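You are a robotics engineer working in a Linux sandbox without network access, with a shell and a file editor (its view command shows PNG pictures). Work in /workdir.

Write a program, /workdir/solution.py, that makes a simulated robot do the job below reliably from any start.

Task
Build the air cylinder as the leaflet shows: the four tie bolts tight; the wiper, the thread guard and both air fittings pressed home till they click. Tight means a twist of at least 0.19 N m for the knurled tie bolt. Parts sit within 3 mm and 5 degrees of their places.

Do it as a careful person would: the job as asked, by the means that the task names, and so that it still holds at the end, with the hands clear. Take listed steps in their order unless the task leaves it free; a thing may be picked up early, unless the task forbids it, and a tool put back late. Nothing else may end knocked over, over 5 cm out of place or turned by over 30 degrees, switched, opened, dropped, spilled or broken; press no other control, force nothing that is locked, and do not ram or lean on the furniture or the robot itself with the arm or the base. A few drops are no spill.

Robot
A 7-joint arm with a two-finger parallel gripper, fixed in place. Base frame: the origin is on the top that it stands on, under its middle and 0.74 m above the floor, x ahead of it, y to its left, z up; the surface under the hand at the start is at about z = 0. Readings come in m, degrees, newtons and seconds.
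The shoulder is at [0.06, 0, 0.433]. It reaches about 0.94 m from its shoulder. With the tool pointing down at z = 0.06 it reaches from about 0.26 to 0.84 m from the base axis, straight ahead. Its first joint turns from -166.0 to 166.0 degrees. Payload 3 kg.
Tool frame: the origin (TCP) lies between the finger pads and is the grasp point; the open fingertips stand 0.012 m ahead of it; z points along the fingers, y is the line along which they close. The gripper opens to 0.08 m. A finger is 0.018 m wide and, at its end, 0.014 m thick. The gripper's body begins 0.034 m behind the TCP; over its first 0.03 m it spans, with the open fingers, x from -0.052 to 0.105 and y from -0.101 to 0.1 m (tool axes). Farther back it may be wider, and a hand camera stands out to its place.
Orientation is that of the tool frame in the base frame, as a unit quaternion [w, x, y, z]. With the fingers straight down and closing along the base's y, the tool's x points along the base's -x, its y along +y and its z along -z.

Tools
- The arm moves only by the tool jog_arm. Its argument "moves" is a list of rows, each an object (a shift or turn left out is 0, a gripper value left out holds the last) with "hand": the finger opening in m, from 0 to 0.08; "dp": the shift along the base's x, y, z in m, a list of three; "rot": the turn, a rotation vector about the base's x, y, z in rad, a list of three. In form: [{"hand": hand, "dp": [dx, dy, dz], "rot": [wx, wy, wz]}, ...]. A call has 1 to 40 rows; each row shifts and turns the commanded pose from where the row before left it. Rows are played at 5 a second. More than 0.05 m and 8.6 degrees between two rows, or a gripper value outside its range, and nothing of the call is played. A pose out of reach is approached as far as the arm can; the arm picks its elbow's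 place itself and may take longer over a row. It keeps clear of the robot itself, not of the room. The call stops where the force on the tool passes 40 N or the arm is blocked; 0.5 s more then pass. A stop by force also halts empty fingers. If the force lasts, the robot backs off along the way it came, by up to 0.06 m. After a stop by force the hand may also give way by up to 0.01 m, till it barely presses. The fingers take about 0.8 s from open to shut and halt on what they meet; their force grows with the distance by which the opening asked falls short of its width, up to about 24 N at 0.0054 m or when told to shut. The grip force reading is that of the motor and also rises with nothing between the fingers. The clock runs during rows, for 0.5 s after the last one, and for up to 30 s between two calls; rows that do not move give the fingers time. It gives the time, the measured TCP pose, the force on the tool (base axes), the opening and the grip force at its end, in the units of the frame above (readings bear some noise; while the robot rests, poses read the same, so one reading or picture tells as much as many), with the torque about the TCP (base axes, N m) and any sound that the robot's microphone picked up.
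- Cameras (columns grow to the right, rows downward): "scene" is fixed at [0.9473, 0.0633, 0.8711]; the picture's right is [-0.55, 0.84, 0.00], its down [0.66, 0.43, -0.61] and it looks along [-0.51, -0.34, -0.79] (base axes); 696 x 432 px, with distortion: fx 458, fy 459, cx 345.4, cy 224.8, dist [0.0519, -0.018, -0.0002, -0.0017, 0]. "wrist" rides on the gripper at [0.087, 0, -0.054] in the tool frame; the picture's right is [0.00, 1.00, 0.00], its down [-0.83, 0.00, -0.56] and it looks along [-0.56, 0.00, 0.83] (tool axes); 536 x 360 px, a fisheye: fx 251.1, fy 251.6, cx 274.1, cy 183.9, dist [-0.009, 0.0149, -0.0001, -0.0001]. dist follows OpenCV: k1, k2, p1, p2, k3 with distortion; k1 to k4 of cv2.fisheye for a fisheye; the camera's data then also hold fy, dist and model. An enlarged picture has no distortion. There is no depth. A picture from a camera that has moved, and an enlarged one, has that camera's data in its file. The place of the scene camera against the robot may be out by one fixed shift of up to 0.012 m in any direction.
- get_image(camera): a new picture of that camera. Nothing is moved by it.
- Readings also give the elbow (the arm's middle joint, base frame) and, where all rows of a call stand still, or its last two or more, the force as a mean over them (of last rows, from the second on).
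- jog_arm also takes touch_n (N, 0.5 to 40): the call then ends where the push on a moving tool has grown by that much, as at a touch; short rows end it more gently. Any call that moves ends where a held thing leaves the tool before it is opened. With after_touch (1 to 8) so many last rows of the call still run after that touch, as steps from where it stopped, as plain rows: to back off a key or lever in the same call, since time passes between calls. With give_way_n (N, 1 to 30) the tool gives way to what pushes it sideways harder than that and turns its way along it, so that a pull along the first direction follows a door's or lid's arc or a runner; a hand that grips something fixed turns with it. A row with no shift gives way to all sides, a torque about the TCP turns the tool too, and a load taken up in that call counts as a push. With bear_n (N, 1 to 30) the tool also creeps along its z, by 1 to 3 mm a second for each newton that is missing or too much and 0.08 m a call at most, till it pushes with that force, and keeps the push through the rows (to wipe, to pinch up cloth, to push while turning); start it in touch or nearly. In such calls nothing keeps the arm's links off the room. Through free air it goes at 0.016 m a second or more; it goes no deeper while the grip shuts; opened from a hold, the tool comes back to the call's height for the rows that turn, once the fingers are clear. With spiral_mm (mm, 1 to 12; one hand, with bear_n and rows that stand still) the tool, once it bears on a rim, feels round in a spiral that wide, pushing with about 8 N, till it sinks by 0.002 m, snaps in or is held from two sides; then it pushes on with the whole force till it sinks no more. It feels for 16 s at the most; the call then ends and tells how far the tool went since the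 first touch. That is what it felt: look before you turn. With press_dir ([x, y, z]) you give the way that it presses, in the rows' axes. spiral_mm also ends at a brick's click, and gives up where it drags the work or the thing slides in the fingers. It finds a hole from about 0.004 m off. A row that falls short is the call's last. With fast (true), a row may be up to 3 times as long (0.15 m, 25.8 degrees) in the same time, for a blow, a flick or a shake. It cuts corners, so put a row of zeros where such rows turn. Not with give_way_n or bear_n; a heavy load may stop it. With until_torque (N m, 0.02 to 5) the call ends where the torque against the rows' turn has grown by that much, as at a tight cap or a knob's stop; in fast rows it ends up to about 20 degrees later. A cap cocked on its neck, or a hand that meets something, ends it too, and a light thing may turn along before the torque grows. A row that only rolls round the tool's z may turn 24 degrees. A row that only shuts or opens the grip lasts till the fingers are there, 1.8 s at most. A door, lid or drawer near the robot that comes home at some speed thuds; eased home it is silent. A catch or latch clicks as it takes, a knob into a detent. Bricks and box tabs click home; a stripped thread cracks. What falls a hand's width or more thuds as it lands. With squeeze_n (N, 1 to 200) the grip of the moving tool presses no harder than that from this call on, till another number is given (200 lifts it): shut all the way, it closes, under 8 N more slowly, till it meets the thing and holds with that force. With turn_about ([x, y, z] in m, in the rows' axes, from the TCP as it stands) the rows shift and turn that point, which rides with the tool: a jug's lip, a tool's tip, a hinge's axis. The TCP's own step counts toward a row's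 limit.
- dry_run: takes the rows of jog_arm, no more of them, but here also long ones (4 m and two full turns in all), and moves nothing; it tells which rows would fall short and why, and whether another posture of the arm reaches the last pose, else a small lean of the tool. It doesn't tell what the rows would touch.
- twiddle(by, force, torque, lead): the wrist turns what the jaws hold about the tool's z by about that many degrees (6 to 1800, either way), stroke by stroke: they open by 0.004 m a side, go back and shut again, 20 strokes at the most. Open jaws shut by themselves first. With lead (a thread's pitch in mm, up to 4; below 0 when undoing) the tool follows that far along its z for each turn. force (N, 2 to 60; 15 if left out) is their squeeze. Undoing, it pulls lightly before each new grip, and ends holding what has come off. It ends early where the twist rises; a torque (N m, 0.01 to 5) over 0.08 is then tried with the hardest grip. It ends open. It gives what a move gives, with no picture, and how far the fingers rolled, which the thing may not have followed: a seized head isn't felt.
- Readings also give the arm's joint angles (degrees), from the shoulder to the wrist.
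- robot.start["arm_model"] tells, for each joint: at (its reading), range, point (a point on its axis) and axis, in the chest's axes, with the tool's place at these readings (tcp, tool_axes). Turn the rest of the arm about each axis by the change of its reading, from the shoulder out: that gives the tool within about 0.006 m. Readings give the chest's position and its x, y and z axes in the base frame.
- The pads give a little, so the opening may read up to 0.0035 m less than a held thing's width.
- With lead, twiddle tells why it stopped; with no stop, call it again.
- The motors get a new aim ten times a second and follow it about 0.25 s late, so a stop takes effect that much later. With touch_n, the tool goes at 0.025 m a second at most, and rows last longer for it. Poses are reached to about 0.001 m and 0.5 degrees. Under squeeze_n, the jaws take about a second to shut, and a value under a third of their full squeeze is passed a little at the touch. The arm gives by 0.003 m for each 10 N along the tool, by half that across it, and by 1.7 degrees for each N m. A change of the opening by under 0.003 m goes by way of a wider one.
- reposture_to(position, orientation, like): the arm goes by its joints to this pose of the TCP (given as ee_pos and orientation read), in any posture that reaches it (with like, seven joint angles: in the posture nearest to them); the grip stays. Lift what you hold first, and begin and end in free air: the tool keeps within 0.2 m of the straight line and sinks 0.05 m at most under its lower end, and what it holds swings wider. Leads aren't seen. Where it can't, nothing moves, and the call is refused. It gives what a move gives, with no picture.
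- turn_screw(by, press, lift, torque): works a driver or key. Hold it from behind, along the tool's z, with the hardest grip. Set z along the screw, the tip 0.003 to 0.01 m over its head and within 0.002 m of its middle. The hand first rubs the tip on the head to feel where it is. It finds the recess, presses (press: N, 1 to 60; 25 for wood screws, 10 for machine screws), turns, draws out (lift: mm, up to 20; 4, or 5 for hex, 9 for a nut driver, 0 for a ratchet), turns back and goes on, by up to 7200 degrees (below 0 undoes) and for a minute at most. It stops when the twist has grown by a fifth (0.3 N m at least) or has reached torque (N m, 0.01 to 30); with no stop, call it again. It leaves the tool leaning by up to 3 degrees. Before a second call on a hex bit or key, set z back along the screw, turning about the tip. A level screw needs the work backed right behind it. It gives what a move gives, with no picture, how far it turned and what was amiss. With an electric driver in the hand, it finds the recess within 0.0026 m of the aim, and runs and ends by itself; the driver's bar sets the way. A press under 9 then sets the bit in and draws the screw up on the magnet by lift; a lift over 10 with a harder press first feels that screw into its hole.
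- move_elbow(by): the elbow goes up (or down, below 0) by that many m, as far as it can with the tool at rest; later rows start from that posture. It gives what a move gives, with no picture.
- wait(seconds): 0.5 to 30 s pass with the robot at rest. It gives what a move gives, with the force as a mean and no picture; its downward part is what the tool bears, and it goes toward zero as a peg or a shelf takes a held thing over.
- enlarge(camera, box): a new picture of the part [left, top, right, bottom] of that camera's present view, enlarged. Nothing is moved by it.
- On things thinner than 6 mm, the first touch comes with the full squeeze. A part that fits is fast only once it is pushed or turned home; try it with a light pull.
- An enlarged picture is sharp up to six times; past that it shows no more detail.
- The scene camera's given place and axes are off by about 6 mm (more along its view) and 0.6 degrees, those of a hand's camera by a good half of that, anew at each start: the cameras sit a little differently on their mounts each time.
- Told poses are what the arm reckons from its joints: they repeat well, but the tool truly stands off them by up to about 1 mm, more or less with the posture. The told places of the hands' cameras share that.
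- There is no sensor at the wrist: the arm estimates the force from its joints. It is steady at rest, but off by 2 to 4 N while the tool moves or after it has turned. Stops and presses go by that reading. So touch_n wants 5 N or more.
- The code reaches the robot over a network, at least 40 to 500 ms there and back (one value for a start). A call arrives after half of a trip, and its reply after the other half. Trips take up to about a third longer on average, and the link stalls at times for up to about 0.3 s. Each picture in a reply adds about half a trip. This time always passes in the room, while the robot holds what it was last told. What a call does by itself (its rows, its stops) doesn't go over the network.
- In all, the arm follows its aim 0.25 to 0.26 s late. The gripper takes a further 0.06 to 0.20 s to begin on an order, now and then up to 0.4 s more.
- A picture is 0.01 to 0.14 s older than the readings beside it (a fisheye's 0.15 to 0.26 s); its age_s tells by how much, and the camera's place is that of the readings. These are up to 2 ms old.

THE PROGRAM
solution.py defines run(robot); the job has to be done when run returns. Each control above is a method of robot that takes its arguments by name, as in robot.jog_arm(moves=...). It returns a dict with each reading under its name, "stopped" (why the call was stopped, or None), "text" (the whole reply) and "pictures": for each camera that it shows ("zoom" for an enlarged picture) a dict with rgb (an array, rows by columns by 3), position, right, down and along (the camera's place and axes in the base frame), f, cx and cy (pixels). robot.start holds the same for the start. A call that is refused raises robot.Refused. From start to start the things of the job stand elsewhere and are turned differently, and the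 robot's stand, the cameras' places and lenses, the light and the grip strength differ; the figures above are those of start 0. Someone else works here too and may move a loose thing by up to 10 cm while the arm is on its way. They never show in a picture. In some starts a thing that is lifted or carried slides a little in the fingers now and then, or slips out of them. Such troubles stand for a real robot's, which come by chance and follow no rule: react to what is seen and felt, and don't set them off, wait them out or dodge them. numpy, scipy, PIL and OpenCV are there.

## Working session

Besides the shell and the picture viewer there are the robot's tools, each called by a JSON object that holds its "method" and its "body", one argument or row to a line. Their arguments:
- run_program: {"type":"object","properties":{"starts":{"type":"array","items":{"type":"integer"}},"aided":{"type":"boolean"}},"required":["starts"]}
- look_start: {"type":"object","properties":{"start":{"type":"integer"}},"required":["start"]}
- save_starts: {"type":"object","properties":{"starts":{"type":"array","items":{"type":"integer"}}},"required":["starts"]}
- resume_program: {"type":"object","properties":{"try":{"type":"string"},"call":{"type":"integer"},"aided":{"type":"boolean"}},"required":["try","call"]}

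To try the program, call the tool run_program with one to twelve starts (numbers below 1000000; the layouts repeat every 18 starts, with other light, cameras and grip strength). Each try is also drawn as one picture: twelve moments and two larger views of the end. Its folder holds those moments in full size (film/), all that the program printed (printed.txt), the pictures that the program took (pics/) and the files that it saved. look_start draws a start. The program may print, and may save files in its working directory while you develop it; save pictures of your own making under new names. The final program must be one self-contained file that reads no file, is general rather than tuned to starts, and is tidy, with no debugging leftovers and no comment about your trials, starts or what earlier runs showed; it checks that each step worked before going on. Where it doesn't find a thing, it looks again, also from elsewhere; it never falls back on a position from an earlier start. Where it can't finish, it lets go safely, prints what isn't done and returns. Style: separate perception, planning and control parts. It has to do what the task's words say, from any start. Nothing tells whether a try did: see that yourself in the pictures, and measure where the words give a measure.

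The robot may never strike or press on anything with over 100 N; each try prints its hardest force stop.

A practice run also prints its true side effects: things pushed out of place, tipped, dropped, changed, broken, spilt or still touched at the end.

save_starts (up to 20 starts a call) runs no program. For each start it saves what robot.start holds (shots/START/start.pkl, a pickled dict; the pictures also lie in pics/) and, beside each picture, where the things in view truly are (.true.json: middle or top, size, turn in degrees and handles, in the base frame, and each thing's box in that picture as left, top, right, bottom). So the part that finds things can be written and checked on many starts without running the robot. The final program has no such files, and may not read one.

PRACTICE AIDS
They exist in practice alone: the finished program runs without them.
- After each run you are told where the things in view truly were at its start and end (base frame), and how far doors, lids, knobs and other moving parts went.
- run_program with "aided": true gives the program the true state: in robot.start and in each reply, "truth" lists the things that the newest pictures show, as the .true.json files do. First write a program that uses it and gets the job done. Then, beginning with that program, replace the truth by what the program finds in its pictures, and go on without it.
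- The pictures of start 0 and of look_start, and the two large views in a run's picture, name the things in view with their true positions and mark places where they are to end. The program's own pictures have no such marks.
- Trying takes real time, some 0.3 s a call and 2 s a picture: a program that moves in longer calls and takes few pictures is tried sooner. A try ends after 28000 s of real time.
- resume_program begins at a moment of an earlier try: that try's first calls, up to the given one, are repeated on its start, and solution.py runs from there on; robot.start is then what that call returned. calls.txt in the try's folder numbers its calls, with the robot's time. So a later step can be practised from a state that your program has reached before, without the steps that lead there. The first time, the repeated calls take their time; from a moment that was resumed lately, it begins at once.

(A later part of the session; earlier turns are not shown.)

```bash
cd /workdir && cat src/d_view.py src/e_search.py
```

```text
# ======================================================================================
# Perception
# ======================================================================================

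def slopes_of(rgb):
    even = 4.6 * (rgb + 5.0) ** 0.8
    return [cv2.Sobel(even, -1, *order, scale=1 / 8) for order in ((1, 0), (0, 1))]


def contrast_across(gx, gy, nx, ny):
    across, along = gx * nx + gy * ny, gx * ny - gy * nx
    return np.sqrt(np.maximum((across * across - 3 * along * along).sum(-1), 0))


def edge_weight(contrast):
    """Near 1 for a clear edge, near 0 for grain."""
    return contrast ** 2 / (contrast ** 2 + 6.0 ** 2)


class View:
    """An undistorted picture, the poses of tool and camera, and what is known to block the sight."""

    def __init__(self, picture, tool, mount, blockers=()):
        self.rgb = cv2.GaussianBlur(np.asarray(picture["rgb"], np.float32), (0, 0), 0.8)
        self.size = np.array(self.rgb.shape[1::-1])
        self.focal, self.centre = picture["f"], np.array([picture["cx"], picture["cy"]])
        self.tool, self.pose, self.blockers = tool, tool @ mount, list(blockers)
        self.slopes = slopes_of(self.rgb)

    @property
    def eye(self):
        return self.pose[:3, 3]

    def project(self, points):
        local = (np.asarray(points) - self.eye) @ self.pose[:3, :3]
        return self.focal * local[..., :2] / np.maximum(local[..., 2:], 1e-4) + self.centre

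    def on_level(self, pixel, z):
        ray = self.pose[:3, :3] @ np.r_[(np.asarray(pixel) - self.centre) / self.focal, 1.0]
        return self.eye + ray * (z - self.eye[2]) / min(ray[2], -1e-3)

    def pixel_size(self, point):
        return max(float((point - self.eye) @ self.pose[:3, 2]), 0.02) / self.focal

    def covers(self, pixels, margin=3):
        return np.all((pixels > margin) & (pixels < self.size - 1 - margin), axis=-1)

    def sees(self, points, blockers=()):
        seen = self.covers(self.project(points))
        for shape, pose in [*self.blockers, *blockers]:
            back = inverse(pose)
            seen[seen] = ~shape.hides(apply(back, self.eye), apply(back, points[seen]))
        return seen

    @staticmethod
    def sample(image, pixels):
        return cv2.remap(image, np.float32(pixels), None, cv2.INTER_LINEAR, borderMode=cv2.BORDER_REPLICATE)

    def colours(self, points):
        return self.sample(self.rgb, self.project(points)[None])[0]

    def contrast(self, pixels, normals):
        """How strong an edge runs at pixels (n, m, 2) across the normals (n, 2)."""
        slopes = (self.sample(slope, pixels) for slope in self.slopes)
        return contrast_across(*slopes, *np.float32(normals.T[:, :, None, None])) * self.covers(pixels, 1)


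class Trace:
    """The edges of a shape as one view should show them, and their match with that view."""

    def __init__(self, view, shape, pose, blockers=(), count=60):
        spacing = max(2 * np.pi * min(shape.reach, 0.025) / count, 2 * view.pixel_size(pose[:3, 3]))
        points, tangents, outline = shape.visible_edges(apply(inverse(pose), view.eye), spacing)
        seen = view.sees(apply(pose, points), blockers)
        self.view, self.share = view, seen.sum() / max(len(seen), 1)
        self.points, self.tangents = points[seen], tangents[seen]
        self.weights = np.where(outline[seen], 1.0, 0.4)

    def lay_out(self, pose):
        """The edge points in the room and in the picture, and the edges' normals there."""
        points = apply(pose, self.points)
        pixels = self.view.project(points)
        along = unit(self.view.project(apply(pose, self.points + 1e-4 * self.tangents)) - pixels)
        return points, pixels, np.c_[-along[:, 1], along[:, 0]]

    def match(self, pose, window):
        """For each edge point: where it is, how its picture moves across the edge when it is
        shifted, how far off (px) the nearest edge in the picture lies, and how good that is."""
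        points, pixels, normals = self.lay_out(pose)
        offsets = np.arange(-np.ceil(2.5 * window) - 1, np.ceil(2.5 * window) + 2)
        contrast = self.view.contrast(pixels[:, None] + normals[:, None] * offsets[:, None], normals)
        left, mid, right = contrast[:, :-2], contrast[:, 1:-1], contrast[:, 2:]
        peak = (mid > left) & (mid >= right)
        where = offsets[1:-1] + peak * 0.5 * (right - left) / np.maximum(2 * mid - left - right, 1e-6)
        nearness = peak * np.exp(-0.5 * (where / window) ** 2)
        best = np.arange(len(points)), np.argmax(nearness * mid / (mid + 20.0), axis=1)
        moved = self.view.project(points[:, None] + 1e-5 * np.eye(3)) - pixels[:, None]
        slope = np.einsum("nij,nj->ni", moved, normals) / 1e-5
        return points, slope, where[best], nearness[best] * edge_weight(mid[best])

    def scores(self, pose, shifts):
        """The share of the edges that the picture bears out, for each shift of the pose."""
        points, _, normals = self.lay_out(pose)
        contrast = self.view.contrast(self.view.project(points[:, None] + shifts), normals)
        return self.weights @ edge_weight(contrast) / self.weights.sum()


@dataclass
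class Fit:
    pose: np.ndarray
    support: float = 0.0  # the share of its edges in sight that the pictures bear out
    share: float = 0.0  # the share of its edges that nothing hides
    evidence: float = 0.0  # grows with the number of edges that are borne out


def refine(views, shape, pose, freedom, blockers=(), pivot=(0, 0, 0), windows=(3, 2, 1.5, 1, 1), prior=None):
    """Draws the shape's edges onto those of the views. freedom is a 6 x n matrix whose columns
    are the shifts and turns (about pivot) by which the pose may plausibly differ from prior."""
    traces = [Trace(view, shape, pose, blockers, 100) for view in views]
    traces = [trace for trace in traces if len(trace.points) >= 8]
    if not traces:
        return Fit(pose)
    prior = pose if prior is None else prior
    change = np.r_[apply(pose, pivot) - apply(prior, pivot), to_rotvec(pose[:3, :3] @ prior[:3, :3].T)]
    amounts = np.linalg.lstsq(freedom, change, rcond=None)[0]
    for window in np.repeat(windows, 2):
        matrix, vector = np.eye(len(amounts)), -amounts
        for trace in traces:
            points, slope, offset, quality = trace.match(pose, window)
            jacobian = np.c_[slope, np.cross(points - apply(pose, pivot), slope)] @ freedom
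            weighted = jacobian.T * (quality * trace.weights * 0.5)
            matrix, vector = matrix + weighted @ jacobian, vector + weighted @ offset
        step = np.linalg.solve(matrix, vector)
        amounts, pose = amounts + step, nudged(pose, freedom @ step, pivot)
    borne = sum(trace.match(pose, 1.3)[3] @ trace.weights for trace in traces)
    total = sum(trace.weights.sum() for trace in traces)
    return Fit(pose, borne / total, max(trace.share for trace in traces), borne - 0.35 * total)


def freedom_of(shift=(0, 0, 0), angle=(0, 0, 0), axes=np.eye(3)):
    """The freedom to shift (m) along and to turn (degrees) about the given axes."""
    spread = np.r_[shift, np.radians(angle)]
    return (np.kron(np.eye(2), axes) * spread)[:, spread > 0]


def slide(view, shape, pose, reach, axes=np.eye(3)[:2], blockers=()):
    """The shift of the pose, by up to reach along one or two axes, that fits the view best."""
    trace = Trace(view, shape, pose, blockers, 40)
    if len(trace.points) < 8:
        return Fit(pose)
    count = int(min(np.ceil(reach / (1.5 * view.pixel_size(apply(pose, shape.middle)))), 900 ** (1 / len(axes))))
    steps = np.linspace(-reach, reach, 2 * count + 1)
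    shifts = np.array(list(itertools.product(steps, repeat=len(axes)))) @ axes
    scores = trace.scores(pose, shifts)
    return Fit(shifted(pose, shifts[np.argmax(scores)]), float(scores.max()), trace.share)


class Overhead:
    """A view redrawn as if its camera looked straight down, as maps of its edges by direction."""

    DIRECTIONS = 12
    BORDER = 200

    def __init__(self, view, ignored=()):
        centre = view.on_level(view.size / 2, 0.0)
        self.eye, self.cell = view.eye, max(view.pixel_size(centre), 0.8 * MM)
        corners = np.array([view.on_level(view.size * corner, 0.0) for corner in np.ndindex(2, 2)])
        corners = np.clip(corners, centre - 350 * self.cell, centre + 350 * self.cell)
        x, y = np.meshgrid(*(np.arange(corners[:, i].min(), corners[:, i].max(), self.cell) for i in (0, 1)))
        self.grid = np.dstack([x, y, 0 * x])
        pixels = view.project(self.grid)
        slopes, covered = slopes_of(view.sample(view.rgb, pixels)), np.uint8(view.covers(pixels))
        for shape, pose in ignored:
            outline = cv2.convexHull(np.int32(self.cells_of(apply(pose, shape.cloud))))
            cv2.polylines(cv2.fillConvexPoly(covered, outline, 0), [outline], True, 0, 5)
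        self.maps = []
        for angle in np.arange(self.DIRECTIONS) * np.pi / self.DIRECTIONS:
            weight = edge_weight(contrast_across(*slopes, float(np.cos(angle)), float(np.sin(angle))) / 2)
            self.maps.append(np.pad(np.uint16(255 * cv2.GaussianBlur(weight, (0, 0), 0.7) * covered), self.BORDER))

    def cells_of(self, points):
        """The columns and rows at which points appear."""
        rays = points - self.eye
        return ((self.eye + rays * self.eye[2] / np.maximum(-rays[:, 2:], 0.01) - self.grid[0, 0]) / self.cell)[:, :2]

    def match(self, patterns, count):
        """Slides patterns of edges over the maps. Each has a yaw, the rows and columns where it holds, and its
        points' offsets and tangents. Returns the points on the table and the yaws of the best matches."""
        best, best_yaw = np.zeros(self.grid.shape[:2], np.uint16), np.zeros(self.grid.shape[:2])
        for yaw, tile, offsets, tangents in patterns:
            score = np.zeros_like(best[tile])
            corners = np.clip(np.round(offsets).astype(int), -self.BORDER, self.BORDER) + self.BORDER
            directions = np.round((np.arctan2(tangents[:, 1], tangents[:, 0]) / np.pi + 0.5) * self.DIRECTIONS).astype(int)
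            for (x, y), direction in zip(corners + (tile[1].start, tile[0].start), directions % self.DIRECTIONS):
                score += self.maps[direction][y:y + score.shape[0], x:x + score.shape[1]]
            best_yaw[tile][score > best[tile]] = yaw
            best[tile] = np.maximum(best[tile], score)
        for _ in range(count):
            row, col = np.unravel_index(np.argmax(best), best.shape)
            yield self.grid[row, col], best_yaw[row, col]
            cv2.circle(best, (int(col), int(row)), 10, 0, -1)

    def search(self, kind, count):
        """The upright poses at which the rims of that kind's face are best borne out."""
        rims, whole = kind.shape.rims(kind.face[1] * MM), (slice(0, None), slice(0, None))
        nearer = 1 - (kind.level + kind.face[1] * MM) / self.eye[2]
        patterns = ((yaw, whole, rims[:, :3] @ turn("z", yaw)[:2].T * MM / nearer / self.cell, rims[:, 3:] @ turn("z", yaw).T)
                    for yaw in np.arange(0, max(kind.symmetry, 1), min(4.0, 0.2 / kind.shape.radius)))
        return [at_height(frame(turn("z", yaw), self.eye + (point - self.eye) * nearer), kind.level)
                for point, yaw in self.match(patterns, count)]

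    def search_resting(self, kind, rest, count):
        """The poses, like rest but for place and heading, at which that kind's edges are best borne out."""
        shape, height = kind.shape, apply(rest, kind.shape.middle)[2]
        turns = int(np.ceil(shape.reach / 0.003)) + 2 if kind.symmetry or 20 < tilt(rest) < 160 else 0
        sectors = np.linspace(0, 360, 8 * turns, endpoint=False).reshape(8, -1) if turns else np.zeros((1, 1))

        def pose_at(point, yaw):
            return frame(turn("z", yaw), (point + (self.eye - point) * height / self.eye[2]) * (1, 1, 0)) @ rest

        def patterns():
            rows, cols = (np.array_split(np.arange(size), size // 130 + 1) for size in self.grid.shape[:2])
            for row, col, yaws in itertools.product(rows, cols, sectors):
                tile, centre = (slice(row[0], row[-1] + 1), slice(col[0], col[-1] + 1)), (int(row.mean()), int(col.mean()))
                eye = apply(inverse(pose_at(self.grid[centre], yaws.mean())), self.eye)
                points, tangents, outline = shape.visible_edges(eye, shape.reach / 10)
                ranks = np.cumsum(1 + 2 * outline)
                chosen = np.searchsorted(ranks, np.linspace(1, ranks[-1], 71))
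                for yaw in yaws:
                    pose = pose_at(self.grid[centre], yaw)
                    a, b = (self.cells_of(apply(pose, (points + step * tangents)[chosen])) for step in (0, 1e-4))
                    yield yaw, tile, a - centre[::-1], b - a

        return [pose_at(point, yaw) for point, yaw in self.match(patterns(), count)]


def tool_of(reply):
    return frame(Rotation.from_quat(np.roll(reply["orientation"], -1)).as_matrix(), reply["ee_pos"])


def camera_of(picture):
    axes = np.array([picture["right"], picture["down"], picture["along"]]).T
    return frame(Rotation.from_matrix(axes).as_matrix(), picture["position"])


def fingers_of(tool, opening):
    return [(FINGER, tool @ frame(turn("z", side)) @ frame(None, (0, opening / 2, 0))) for side in (0, 180)]


class Camera:
    """The wrist camera and its place on the tool."""

    def __init__(self, robot):
        picture = robot.start["pictures"]["wrist"]
        self.robot, self.focal = robot, picture["f"]
        self.centre, self.size = np.array([picture["cx"], picture["cy"]]), np.array(picture["rgb"].shape[1::-1])
        self.told_mount = inverse(tool_of(robot.start)) @ camera_of(picture)
        self.mount = self.told_mount

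    def take(self, tool, opening, point, radius):
        """An enlarged view of all that lies within radius of point."""
        x, y, z = local = apply(inverse(tool @ self.mount), point)
        middle = self.centre + self.focal * np.arctan2(np.hypot(x, y), z) * unit((x, y))
        half = int(np.clip(self.focal * np.arctan(radius / norm(local)), 40, self.size.min() / 2 - 1))
        left, top = np.clip(np.round(middle) - half, 0, self.size - 2 * half - 1).astype(int).tolist()
        picture = self.robot.enlarge(camera="wrist", box=[left, top, left + 2 * half, top + 2 * half])["pictures"]["zoom"]
        tool = frame(camera_of(picture)[:3, :3] @ self.told_mount[:3, :3].T, tool[:3, 3])
        return View(picture, tool, self.mount, fingers_of(tool, opening))

    def calibrate(self, sightings):
        """Corrects the mount from (view, pose of the base) pairs. Returns the base's true pose
        and how far the sightings then disagree."""
        top = (0, 0, BASE.shape.height)

        def base_of(x):
            return frame(turn("z", x[8]), (x[6], x[7], 0.0))

        def misses(x):
            rows = []
            for view, pose in sightings:
                seen, base = view.tool @ nudged(self.told_mount, x[:6]) @ inverse(view.pose) @ pose, base_of(x)
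                rows += [(apply(seen, top) - apply(base, top)) / MM,
                         np.degrees(to_rotvec(seen[:3, :3] @ base[:3, :3].T)) * (1.5, 1.5, 3)]
            return np.concatenate([*rows, x[:3] / MM / 30, np.degrees(x[3:6]) / 5])

        first = sightings[0][1]
        result = optimize.least_squares(misses, [*np.zeros(6), *first[:2, 3], heading(first)], loss="soft_l1", f_scale=0.5)
        self.mount = nudged(self.told_mount, result.x[:6])
        return base_of(result.x), float(np.std(result.fun)) * MM
```

```bash
cd /workdir && cat src/f_bench.py src/i_grasp.py
```

```text
HUES = {"red": (-15, 10), "orange": (10, 23), "bronze": (23, 34), "yellow": (34, 65), "green": (100, 170),
        "blue": (190, 230), "wood": (12, 45)}
SHADES = {"black": (0, 0.8), "grey": (0.6, 9), "white": (1.15, 9)}
CLEAR_FIT, FAIR_FIT, WEAK_FIT = 0.6, 0.45, 0.4


@dataclass(eq=False)
class Thing:
    kind: Kind
    pose: np.ndarray = None
    support: float = 0.0  # how well it was seen there; 0 when it has since been missed
    loose: bool = True
    astray: bool = False  # whether it may lie otherwise than it was laid out
    run: float = 0.0  # how far (mm) a bolt has been turned down its thread

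    @property
    def body(self):
        return self.kind.shape, self.pose

    @property
    def middle(self):
        return apply(self.pose, self.kind.shape.middle)

    def is_over(self, pose):
        return self.pose is not None and norm((self.middle - pose[:3, 3])[:2]) < 0.05

    def is_at(self, pose):
        """Whether it has been seen to stand at that pose."""
        if not self.support:
            return False
        ends = np.outer((0, self.kind.shape.height), UP)
        askew = self.kind.symmetry and abs(wrap(heading(self.pose) - heading(pose))) > 1.8
        return not askew and np.abs(apply(self.pose, ends) - apply(pose, ends)).max() < 2.5 * MM and tilt(self.pose) < 4

    def adopt(self, fit):
        reverse = self.kind.reversible and tilt(fit.pose) > 135
        self.pose, self.support = self.kind.shape.flipped(fit.pose) if reverse else fit.pose, fit.support


class Bench:
    """What is known of the things on the bench, and how views add to it."""

    def __init__(self):
        self.base, self.fixture, self.leaflet, self.wall = (Thing(kind, loose=False) for kind in (BASE, FIXTURE, LEAFLET, WALL))
        self.parts = [Thing(step.kind) for step in STEPS]
        self.things = [Thing(STAND, np.eye(4), loose=False), self.base, self.fixture, self.leaflet, self.wall,
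                       Thing(BLOCK), *self.parts, Thing(SEAL_REST)]
        self.table_colour = np.ones(3)

    def thing(self, kind):
        return next(thing for thing in self.things if thing.kind is kind)

    def step_of(self, part):
        return STEPS[self.parts.index(part)]

    def bodies(self, *without):
        return [thing.body for thing in self.things if thing.pose is not None and thing not in without]

    def floor(self, *without):
        """The height above which no loose thing is met, wherever it may have been put."""
        tops = [thing.kind.level + thing.kind.shape.height for thing in self.things if thing.loose and thing not in without]
        return max(tops) + 0.025

    def settle(self):
        """Things that have gone astray and are not yet found are taken to have fallen straight down."""
        for thing in self.parts:
            if thing.astray and not thing.support and thing.pose is not None:
                thing.pose = raised(thing.pose, -apply(thing.pose, thing.kind.shape.cloud)[:, 2].min())

    def set_base(self, pose):
        self.base.pose = self.fixture.pose = pose
        self.set_leaflet(pose @ frame(turn("y", LEAFLET_LEAN), (-0.2, 0, 0)))

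    def set_leaflet(self, pose):
        """The leaflet stands before a wall, so the arm stays on this side of it."""
        self.leaflet.pose = pose
        behind = apply(inverse(self.base.pose), pose[:3, 3])[0] - 0.21
        self.wall.pose = self.base.pose @ frame(None, (behind, 0, 0))

    def is_like(self, kind, colours):
        """Which of the colours, as the camera saw them, go with that kind."""
        hue, saturation, value = cv2.cvtColor(np.float32([colours / self.table_colour]), cv2.COLOR_RGB2HSV)[0].T
        if kind.colour in HUES:
            low, high = HUES[kind.colour]
            return (saturation > 0.22) & ((hue - low) % 360 <= high - low)
        low, high = SHADES[kind.colour]
        return (saturation * np.minimum(value, 1) < 0.2) & (low <= value) & (value <= high)

    def has_colour(self, view, kind, pose):
        around = np.linspace(0, 2 * np.pi, 24, endpoint=False)
        radius, height = kind.face
        points = np.c_[radius * np.cos(around), radius * np.sin(around), height + 0 * around] * MM
        return self.is_like(kind, np.median(view.colours(apply(pose, points)), axis=0, keepdims=True))[0]

    def shows_colour(self, view, kind, pose):
        """Whether enough of that kind's colour is seen at a pose of any tilt."""
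        return self.is_like(kind, view.colours(apply(pose, kind.shape.cloud))).mean() > 0.12

    def fit(self, view, thing, pose, reach=0.0):
        """The thing's pose near the given one, standing on the same level."""
        kind, others = thing.kind, self.bodies(thing)
        if reach:
            pose = slide(view, kind.shape, pose, reach, blockers=others).pose
        lean = 0.15 if kind is BOLT else 0
        freedom = freedom_of((0.004, 0.004, 0.0004), (lean, lean, 2 if kind.symmetry or thing.astray else 0))
        return refine([view], kind.shape, pose, freedom, others, (0, 0, kind.face[1] * MM), (3, 2, 1.5, 1))

    def fit_height(self, view, thing, pose, reach):
        """The thing's pose within reach above or below the given one."""
        shape, others = thing.kind.shape, self.bodies(thing)
        guess = slide(view, shape, pose, reach, np.array([UP, view.tool[:3, 1] * MM / reach]), others)
        freedom = freedom_of((0.0002, 0.0002, 0.003), (0, 0, 1 if thing.kind.symmetry else 0))
        return refine([view], shape, guess.pose, freedom, others, prior=pose)

    def keep_track(self, view, thing):
        """Notes where a thing that stands free may have been nudged to."""
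        fit = self.fit(view, thing, thing.pose, 0.008)
        if fit.support > CLEAR_FIT:
            thing.pose = at_height(fit.pose, thing.pose[2, 3])

    def find_base(self, view):
        self.table_colour = np.median(view.rgb[::4, ::4].reshape(-1, 3), axis=0)
        fits = [fit_base(view, pose) for pose in Overhead(view).search(BASE, 3)]
        fits = [fit for fit in fits if fit.support * fit.share > CLEAR_FIT]
        fits = [fit for fit in fits if slide(view, FIXTURE.shape, fit.pose, 0.003, blockers=[(BASE.shape, fit.pose)]).support > FAIR_FIT]
        if not fits:
            return False
        best = max(fits, key=lambda fit: fit.support * fit.share)
        self.set_base(frame(turn("z", heading(best.pose)), (*best.pose[:2, 3], 0.0)))
        return True

    def find_leaflet(self, view):
        guess = self.leaflet.pose
        poses = [nudged(guess, (*guess[:3, 1] * aside, 0, 0, np.radians(yaw))) for aside in (-0.09, 0.09) for yaw in range(-10, 11)]
        best = max((slide(view, LEAFLET.shape, pose, 0.09) for pose in poses), key=lambda fit: fit.support)
        best = refine([view], LEAFLET.shape, best.pose, freedom_of((0.01, 0.01, 0.003), (1, 1, 2)), windows=(6, 4, 3, 2, 1))
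        if best.support > FAIR_FIT:
            self.set_leaflet(best.pose)
        return best.support > FAIR_FIT

    def notice(self, view, content=CLEAR_FIT):
        """Checks the loose things that a wide view should show, and searches it for those that are
        not known as well as content."""
        loose = [thing for thing in self.things if thing.loose]
        for thing in loose:
            if thing.support and view.covers(view.project(thing.middle), 20):
                fit = self.fit(view, thing, thing.pose, 0.004)
                if fit.share > 0.7 and fit.support < 0.38:
                    thing.support = 0.0
        upright = [thing for thing in loose if not thing.astray]
        wanted = dict.fromkeys(thing.kind for thing in upright if thing.support < content)
        overhead = Overhead(view) if wanted else None
        for kind in wanted:
            alike = [thing for thing in upright if thing.kind is kind]
            for pose in overhead.search(kind, 4 + 2 * len(alike)):
                if self.has_colour(view, kind, pose):
                    self.consider(view, alike, pose)

    def consider(self, view, alike, pose):
        """Takes the pose for one of several like things, if it is better founded than what is known."""
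        def is_there(other):
            return other.pose is not None and norm((other.pose - pose)[:3, 3]) < max(other.kind.face[0] + 5, 20) * MM

        thing = min(alike, key=lambda other: (not is_there(other), other.support))
        fit = self.fit(view, thing, pose)
        support = fit.support * min(fit.share / 0.75, 1.0)
        rivals = [other.support if other.loose else 1.0 for other in (self.base, *self.parts) if is_there(other)]
        if support > max(thing.support + 0.08 * (not is_there(thing)), FAIR_FIT, *rivals):
            thing.pose, thing.support = at_height(fit.pose, pose[2, 3]), support

    def search_astray(self, view, thing):
        """Fits of a thing that may lie any way up, on other things too, or be back in its holder; the best first."""
        kind, head, fits = thing.kind, self.thing(HEAD), []
        known = [other for other in (self.leaflet, *self.parts) if other is not thing and (other.support or not other.loose)]
        overhead = Overhead(view, [other.body for other in known])
        layers = [(overhead, 0.004), (overhead, 0.038)] + ([] if head.loose else [(Overhead(view), head.pose[2, 3] + 0.026)])
        rests = [rest for rest in kind.shape.rests if not (kind.reversible and tilt(rest) > 135)]
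        for rest, (layer, level) in itertools.product(rests, layers):
            for pose in layer.search_resting(kind, raised(rest, level), 6):
                middle = apply(pose, kind.shape.middle)
                rise = self.ground_level(middle) - level
                pose = shifted(pose, (view.eye - middle) * rise / (view.eye - middle)[2])
                if abs(rise) < 0.012 and self.shows_colour(view, kind, pose):
                    fits.append(self.fit(view, thing, pose, 0.002))
        if kind.level:
            fits += [self.fit(view, thing, pose) for pose in overhead.search(kind, 4) if self.has_colour(view, kind, pose)]
        return sorted((fit for fit in fits if fit.support > WEAK_FIT and fit.share > 0.4), key=lambda fit: -fit.evidence)

    def ground_level(self, point):
        """The height of the surface that a thing would lie on there; one that is far above it does not count."""
        head = self.thing(HEAD)
        for thing in ([] if head.loose else [head]) + [self.thing(BLOCK), self.base, self.fixture]:
            if thing.pose is not None:
                slab, (x, y, z) = thing.kind.shape.solids[0], apply(inverse(thing.pose), point) / MM
                if slab.area.contains(x, y) and z > slab.bottom - 20:
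                    return thing.pose[2, 3] + slab.top * MM
        return 0.0

    def lift_for(self, thing):
        """The shift that takes a part off the ground, or out of the hole in which it stands."""
        if not thing.kind.sunk or tilt(thing.pose) > 15:
            return 0.008 * UP
        rim = max(self.ground_level(apply(thing.pose, thing.kind.shape.height * UP)), BLOCK.shape.height)
        return (0.008 + max(rim - thing.pose[2, 3], 0)) * (thing.pose[:3, 2] if thing.astray else UP)


def triangulate(views, shape, pose, others):
    """The pose in all six freedoms, from two views, of a shape that the first one shows at pose."""
    sight = unit(apply(pose, shape.middle) - views[0].eye)
    axis = unit(np.cross(sight, pose[:3, 2]))
    poses = [nudged(pose, np.r_[0, 0, 0, axis * np.radians(angle)], shape.middle) for angle in range(-20, 21, 4)]
    guess = max((slide(views[-1], shape, pose, 0.02, sight[None], others) for pose in poses), key=lambda fit: fit.support)
    freedom = freedom_of((0.004, 0.004, 0.004), (4, 4, 4))

    def best_of(*starts):
        fits = (refine(views, shape, start, freedom, others, shape.middle, (6, 4, 3, 2, 1.5, 1)) for start in starts)
        return max(fits, key=lambda fit: fit.evidence)

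    pose = best_of(pose, guess.pose).pose
    return best_of(pose, shape.flipped(pose))


def fit_base(view, pose):
    freedom = freedom_of((0.01, 0.01, 0.01), (1, 1, 2))
    return refine([view], BASE.shape, pose, freedom, pivot=(0, 0, BASE.shape.height), windows=(5, 4, 3, 2, 1.5, 1, 1))


def fit_held(view, shape, hold, others, swivel, play=1.0):
    """The pose of a held shape that was at hold in the tool's frame, and may since have turned between the
    pads by up to swivel and slid between them: downward, and sideways by play times as much."""
    pose, across = view.tool @ hold, view.tool[:3, 1]
    pivot, axes = apply(inverse(hold), PAD_MIDDLE), np.c_[play * unit(np.cross(across, UP)), across, UP]
    freedom = np.c_[freedom_of((0.002, 0.0005, 0.002), axes=axes), freedom_of(angle=(0.7, 3, 1), axes=view.tool[:3, :3])]

    def fit_at(angle, reach):
        guess = nudged(pose, np.r_[0, 0, 0, np.radians(angle) * across], pivot)
        guess = slide(view, shape, guess, reach, axes.T[[0, 2]], others).pose
        return refine([view], shape, guess, freedom, others, pivot, (8, 5, 3, 2, 1.5, 1))

    def merit(fit):
        return fit.support - 6 * norm(apply(fit.pose, pivot) - apply(pose, pivot))

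    best = max(refine([view], shape, pose, freedom / 4, others, pivot), fit_at(0, 0.003), key=merit)
    for angle in sorted(range(-swivel, swivel + 1, 6), key=abs):
        best = max(best, fit_at(angle, 0.006 if angle else 0.009), key=merit)
        if best.support > CLEAR_FIT:
            break
    return best


def fit_held_bolt(view, shape, hold, others, swivel):
    """A bolt is too slim to show how far off it is, so it is taken to slide only downward."""
    for angle in (swivel, 0):
        fit = fit_held(view, shape, hold, others, angle, play=0.03)
        fit.pose = fit_thread(view, fit.pose)
        if fit.pose is None:
            return Fit(None)
        hold = inverse(view.tool) @ fit.pose
    return fit


def fit_thread(view, pose):
    """A held bolt's lean toward the camera hardly shows in its outline, so it is read from where
    the dark shank gives way to the bright thread. Returns the corrected pose, or None."""
    across, knob = view.tool[:3, 1], apply(inverse(pose) @ view.tool, PAD_MIDDLE) * UP
    facing, (radius, height) = heading(inverse(pose) @ view.tool), BOLT_THREAD
    arc = np.array([turn("z", facing + aside) @ (radius, 0, height) for aside in range(-40, 41, 10)]) * MM
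    poses = [nudged(pose, np.r_[0, 0, 0, angle * across], knob) for angle in np.radians(np.arange(-15, 20, 0.05))]
    red = view.sample(view.rgb, view.project([apply(leant, arc) for leant in poses]))[..., 0].mean(1)
    rise = 12 * ndimage.gaussian_filter1d(np.log(red + 10), 4, order=1)
    steps = np.flatnonzero((rise > 0.14) & (rise == ndimage.maximum_filter1d(rise, 41)))
    return poses[steps[0]] if len(steps) else None


PAD = np.array([(x, 0, z) for x in np.linspace(-9, 9, 19) for z in np.linspace(-5.5, 12, 18)]) * MM
PITCHES = (0, 10, -10, 18, -20, 25, 29, -30, 32, -38, -43, -48, -56)


def grasp_pose(step, pose, yaw, pitch):
    """The tool's pose, for about that yaw and pitch, with the pads' contact centred on the part's axis."""
    shape, (tips, top) = step.kind.shape, np.array(step.grip) * MM
    ground = apply(pose, shape.cloud)[:, 2].min() + 1.2 * MM
    pose = nudged(pose, (0, 0, 0, 0, 0, np.radians(step.skew)), shape.middle)
    if tilt(pose) > 135:
        pose, tips, top = shape.flipped(pose), shape.height - top + 1.5 * MM, shape.height - tips + 1.5 * MM
    axes, axis = tool_pose((0, 0, 0), yaw, pitch)[:3, :3], pose[:3, 2]
    axes = aligning(axes[:, 1], unit(axes[:, 1] - axis * (axis @ axes[:, 1]))) @ axes
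    pad = PAD @ axes.T @ pose[:3, :3]
    contact = pad[pad[:, 2] <= pad[:, 2].min() + top - tips].mean(0) + step.overhang * MM * axes[:, 2] @ pose[:3, :3]
    tool = frame(axes, apply(pose, (*(np.array(step.centre) * MM - contact[:2]), tips - pad[:, 2].min())))
    return raised(tool, max(ground - apply(tool, PAD)[:, 2].min(), 0.0))


def is_lying(pose):
    return 30 < tilt(pose) < 150


def grips_for(step, pose):
    """The ways to grip a part at pose: the proper one, and then makeshifts that are good enough
    to turn it over or to move it to where there is more room."""
    shape, makeshift = step.kind.shape, partial(replace, step, pitches=(90, -90), overhang=0.0)
    height = shape.height / MM
    if step.kind is HEAD:
        by_lug = [makeshift(width=32, grip=(9, 25), centre=PORT)] if abs(pose[2, 1]) < 0.2 else []
        by_spigot = makeshift(width=49.6, grip=(1.5, 7), pitches=(180,))
        return [step, *by_lug] if tilt(pose) < 150 else [*by_lug, by_spigot]
    if not is_lying(pose):
        return [step] if step.kind.sunk else [step, makeshift(overhang=9.0)]
    if height > 60:
        radii = np.arange(0, 40, 0.1)
        width = 2 * radii[shape.contains(np.c_[radii, 0 * radii, height / 2 + 0 * radii])].max()
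        return [step, *(makeshift(width=width, grip=(tips, tips + 18), overhang=overhang)
                        for overhang in (0.0, 4.0) for tips in (90, 62, 34) if tips < step.grip[0] - 20)]
    by_ends = [makeshift(skew=skew, width=height, grip=(height / 2 - 10, height / 2 + 10), overhang=overhang)
               for skew in (85, 70, 110) for overhang in (0.0, 0.6 * shape.radius / MM)]
    return [step, *by_ends, *(makeshift(skew=skew) for skew in (22, -22))]


def pitch_of(hold):
    """The pitch at which the hand holds the part upright."""
    return float(np.degrees(np.arctan2(-hold[0, 2], -hold[2, 2])))


def opening_for(step):
    return min(step.width * MM + 0.014, 0.08)


def best_stances(space, poses, joints):
    """The stances for those (pose, cost) options that are in reach and clear, the best first."""
    stances = []
    for pose, cost in poses:
        gap = space.hand_gap(pose)
        stance = space.stance(pose) if gap > 0.3 * MM else None
        if stance:
            stance.strain += cost + max(16 - gap / MM, 0) ** 2
            stances.append(stance)
    return sorted(stances, key=lambda stance: stance.strain + effort(joints, stance.joints) / 2)


def grasps(space, step, pose, joints, pitches=PITCHES):
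    """Stances that grip a part at pose; those with which it is best put in come first."""
    if is_lying(pose):
        along = np.degrees(np.arctan2(pose[1, 2], pose[0, 2])) + step.skew
        yaws = [(along, 0), (along + 180, 0)]
    elif step.kind.symmetry:
        yaws = [(heading(pose) + yaw, abs(wrap(2 * yaw + 180))) for yaw in range(0, 360, 180 if any(step.centre) else 15)]
    else:
        yaws = [(yaw, 0) for yaw in range(0, 360, 10)]
    options = []
    for pitch, (yaw, cost) in itertools.product({*step.pitches, *pitches}, yaws):
        tool = grasp_pose(step, pose, yaw, pitch)
        misfits = np.abs(wrap(pitch_of(step.kind.handier(inverse(tool) @ pose)) - np.array(step.pitches)))
        reaches_over = tool[:3, 2] @ pose[:3, :2] @ step.centre > 5
        if not reaches_over:
            options.append((tool, cost + min(7 * misfits + 30 * np.maximum(misfits - 125, 0) + 25 * np.arange(len(misfits)))))
    return best_stances(space, options, joints)


def placings(space, kind, seat, hold, joints):
    """Stances that put a part, held at hold in the tool's frame, at seat; last of all those that only just fit."""
    facing = tool_yaw(seat @ inverse(hold)) - heading(seat)
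    for spacing in (15, 3):
        spins = [0] if kind.symmetry else np.arange(0, 360, spacing) - facing
        yield from best_stances(space, [(seat @ frame(turn("z", spin)) @ inverse(hold), 0) for spin in spins], joints)


def roominess(space, point):
    """How well a part at point can be got at: by the room all round it, and by how well it is within reach."""
    room = np.linalg.norm((space.points - point)[space.points[:, 2] >= point[2], :2], axis=1).min()
    return min(room, 0.15) - 0.5 * max(abs(space.kinematics.distance(point) - 0.48) - 0.08, 0)


def free_spot(space, base, near):
    grid = itertools.product(np.arange(-0.12, 0.25, 0.03), np.arange(-0.45, 0.46, 0.03), [0.0])
    return max(apply(base, list(grid)), key=lambda point: roominess(space, point) - 0.03 * norm(point - near))


def shoves(space, thing, joints, hover):
    """For a low thing that cannot be gripped where it lies: the level shift that takes it to more room, and
    the stances from which the shut fingers sink by hover to behind it, or else onto it, to shift it so."""
    points = apply(thing.pose, thing.kind.shape.cloud)
    low, high = points[:, 2].min(), points[:, 2].max()
    foot = np.r_[points[points[:, 2] > high - 2 * MM, :2].mean(0), low + 0.004]
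    way = max((turn("z", yaw)[:, 0] for yaw in range(0, 360, 15)),
              key=lambda way: sum(roominess(space, foot + length * way) for length in (0.02, 0.05)))
    behind = foot + way * (((points - foot) @ way)[np.abs((points - foot) @ np.cross(way, UP)) < 0.018].min() - 0.019)
    tips = [(behind - 2 * MM * UP, 0), (np.r_[behind[:2], high - 0.005], 30), (np.r_[foot[:2] + 0.004 * way[:2], high], 200)]
    options = [(tool_pose(tip, yaw, pitch) @ frame(None, (-0.009 * np.sign(pitch), 0, -0.012)), cost + abs(pitch))
               for (tip, cost), yaw, pitch in itertools.product(tips, range(0, 360, 15), (0, 25, -25, -45)) if tip[2] > low + MM]
    stances = [stance for stance in best_stances(space, options, joints) if high - low < 0.06
               and (end := space.beside(stance, 0.05 * way)) and space.line_is_clear(stance, end)]
    return 0.05 * way, [top for stance in stances if (top := space.beside(stance, hover * UP)) and space.line_is_clear(stance, top)]


def set_downs(space, step, hold, spot, joints):
    """Stances that put a held part down at spot: upright if it stands well and the hand can hold it
    nearly so; or else on its side, pointing so that it is then easily gripped; or else upside down."""
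    shape = step.kind.shape

    def misfit_of(pose, wanted):
        if not shape.sides:
            return abs(tilt(pose) - wanted)
        return min(tilt(pose @ inverse(rest)) for rest in shape.rests if round(tilt(rest)) == wanted)

    def best_for(yaw, wanted, leeway):
        options = []
        for tool in (tool_pose(spot, yaw, pitch) for pitch in range(-92, 81, 4)):
            if (misfit := misfit_of(tool @ hold, wanted)) < leeway:
                points = apply(tool @ hold, shape.cloud)
                options.append((shifted(tool, spot - (*points.mean(0)[:2], points[:, 2].min())), 25 * misfit))
        return best_stances(space, options, joints)[:1]

    for wanted, leeway in [(90, 45)] if step.kind.sunk else [(0, 18), (90, 8), (90, 24), (180, 18)]:
        stances = [stance for yaw in range(0, 360, 30) for stance in best_for(yaw, wanted, leeway)]
        for stance in stances if wanted == 90 else ():
            stance.strain += min((grasp.strain for grasp in grasps(space, step, stance.pose @ hold, joints)), default=5 * CONTORTED)
        yield from sorted(stances, key=lambda stance: stance.strain + effort(joints, stance.joints) / 2)


def standoff(space, without, thing, grasp):
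    """The stance just before a grasp, from which the hand goes straight to it; None if there is no room.
    without is the space as it would be without the thing."""
    points = apply(thing.pose, thing.kind.shape.cloud) - grasp.pose[:3, 3]
    for back in (-grasp.pose[:3, 2], UP, unit(-grasp.pose[:3, 2] * (1, 1, 0.45))):
        between = np.abs(points @ np.cross(back, grasp.pose[:3, 1])) < 0.015
        stance = space.beside(grasp, back * (0.034 + (points[between] @ back).max(initial=0)))
        if stance and space.gap(stance) > 0 and without.line_is_clear(grasp, stance):
            return stance
    return None
```

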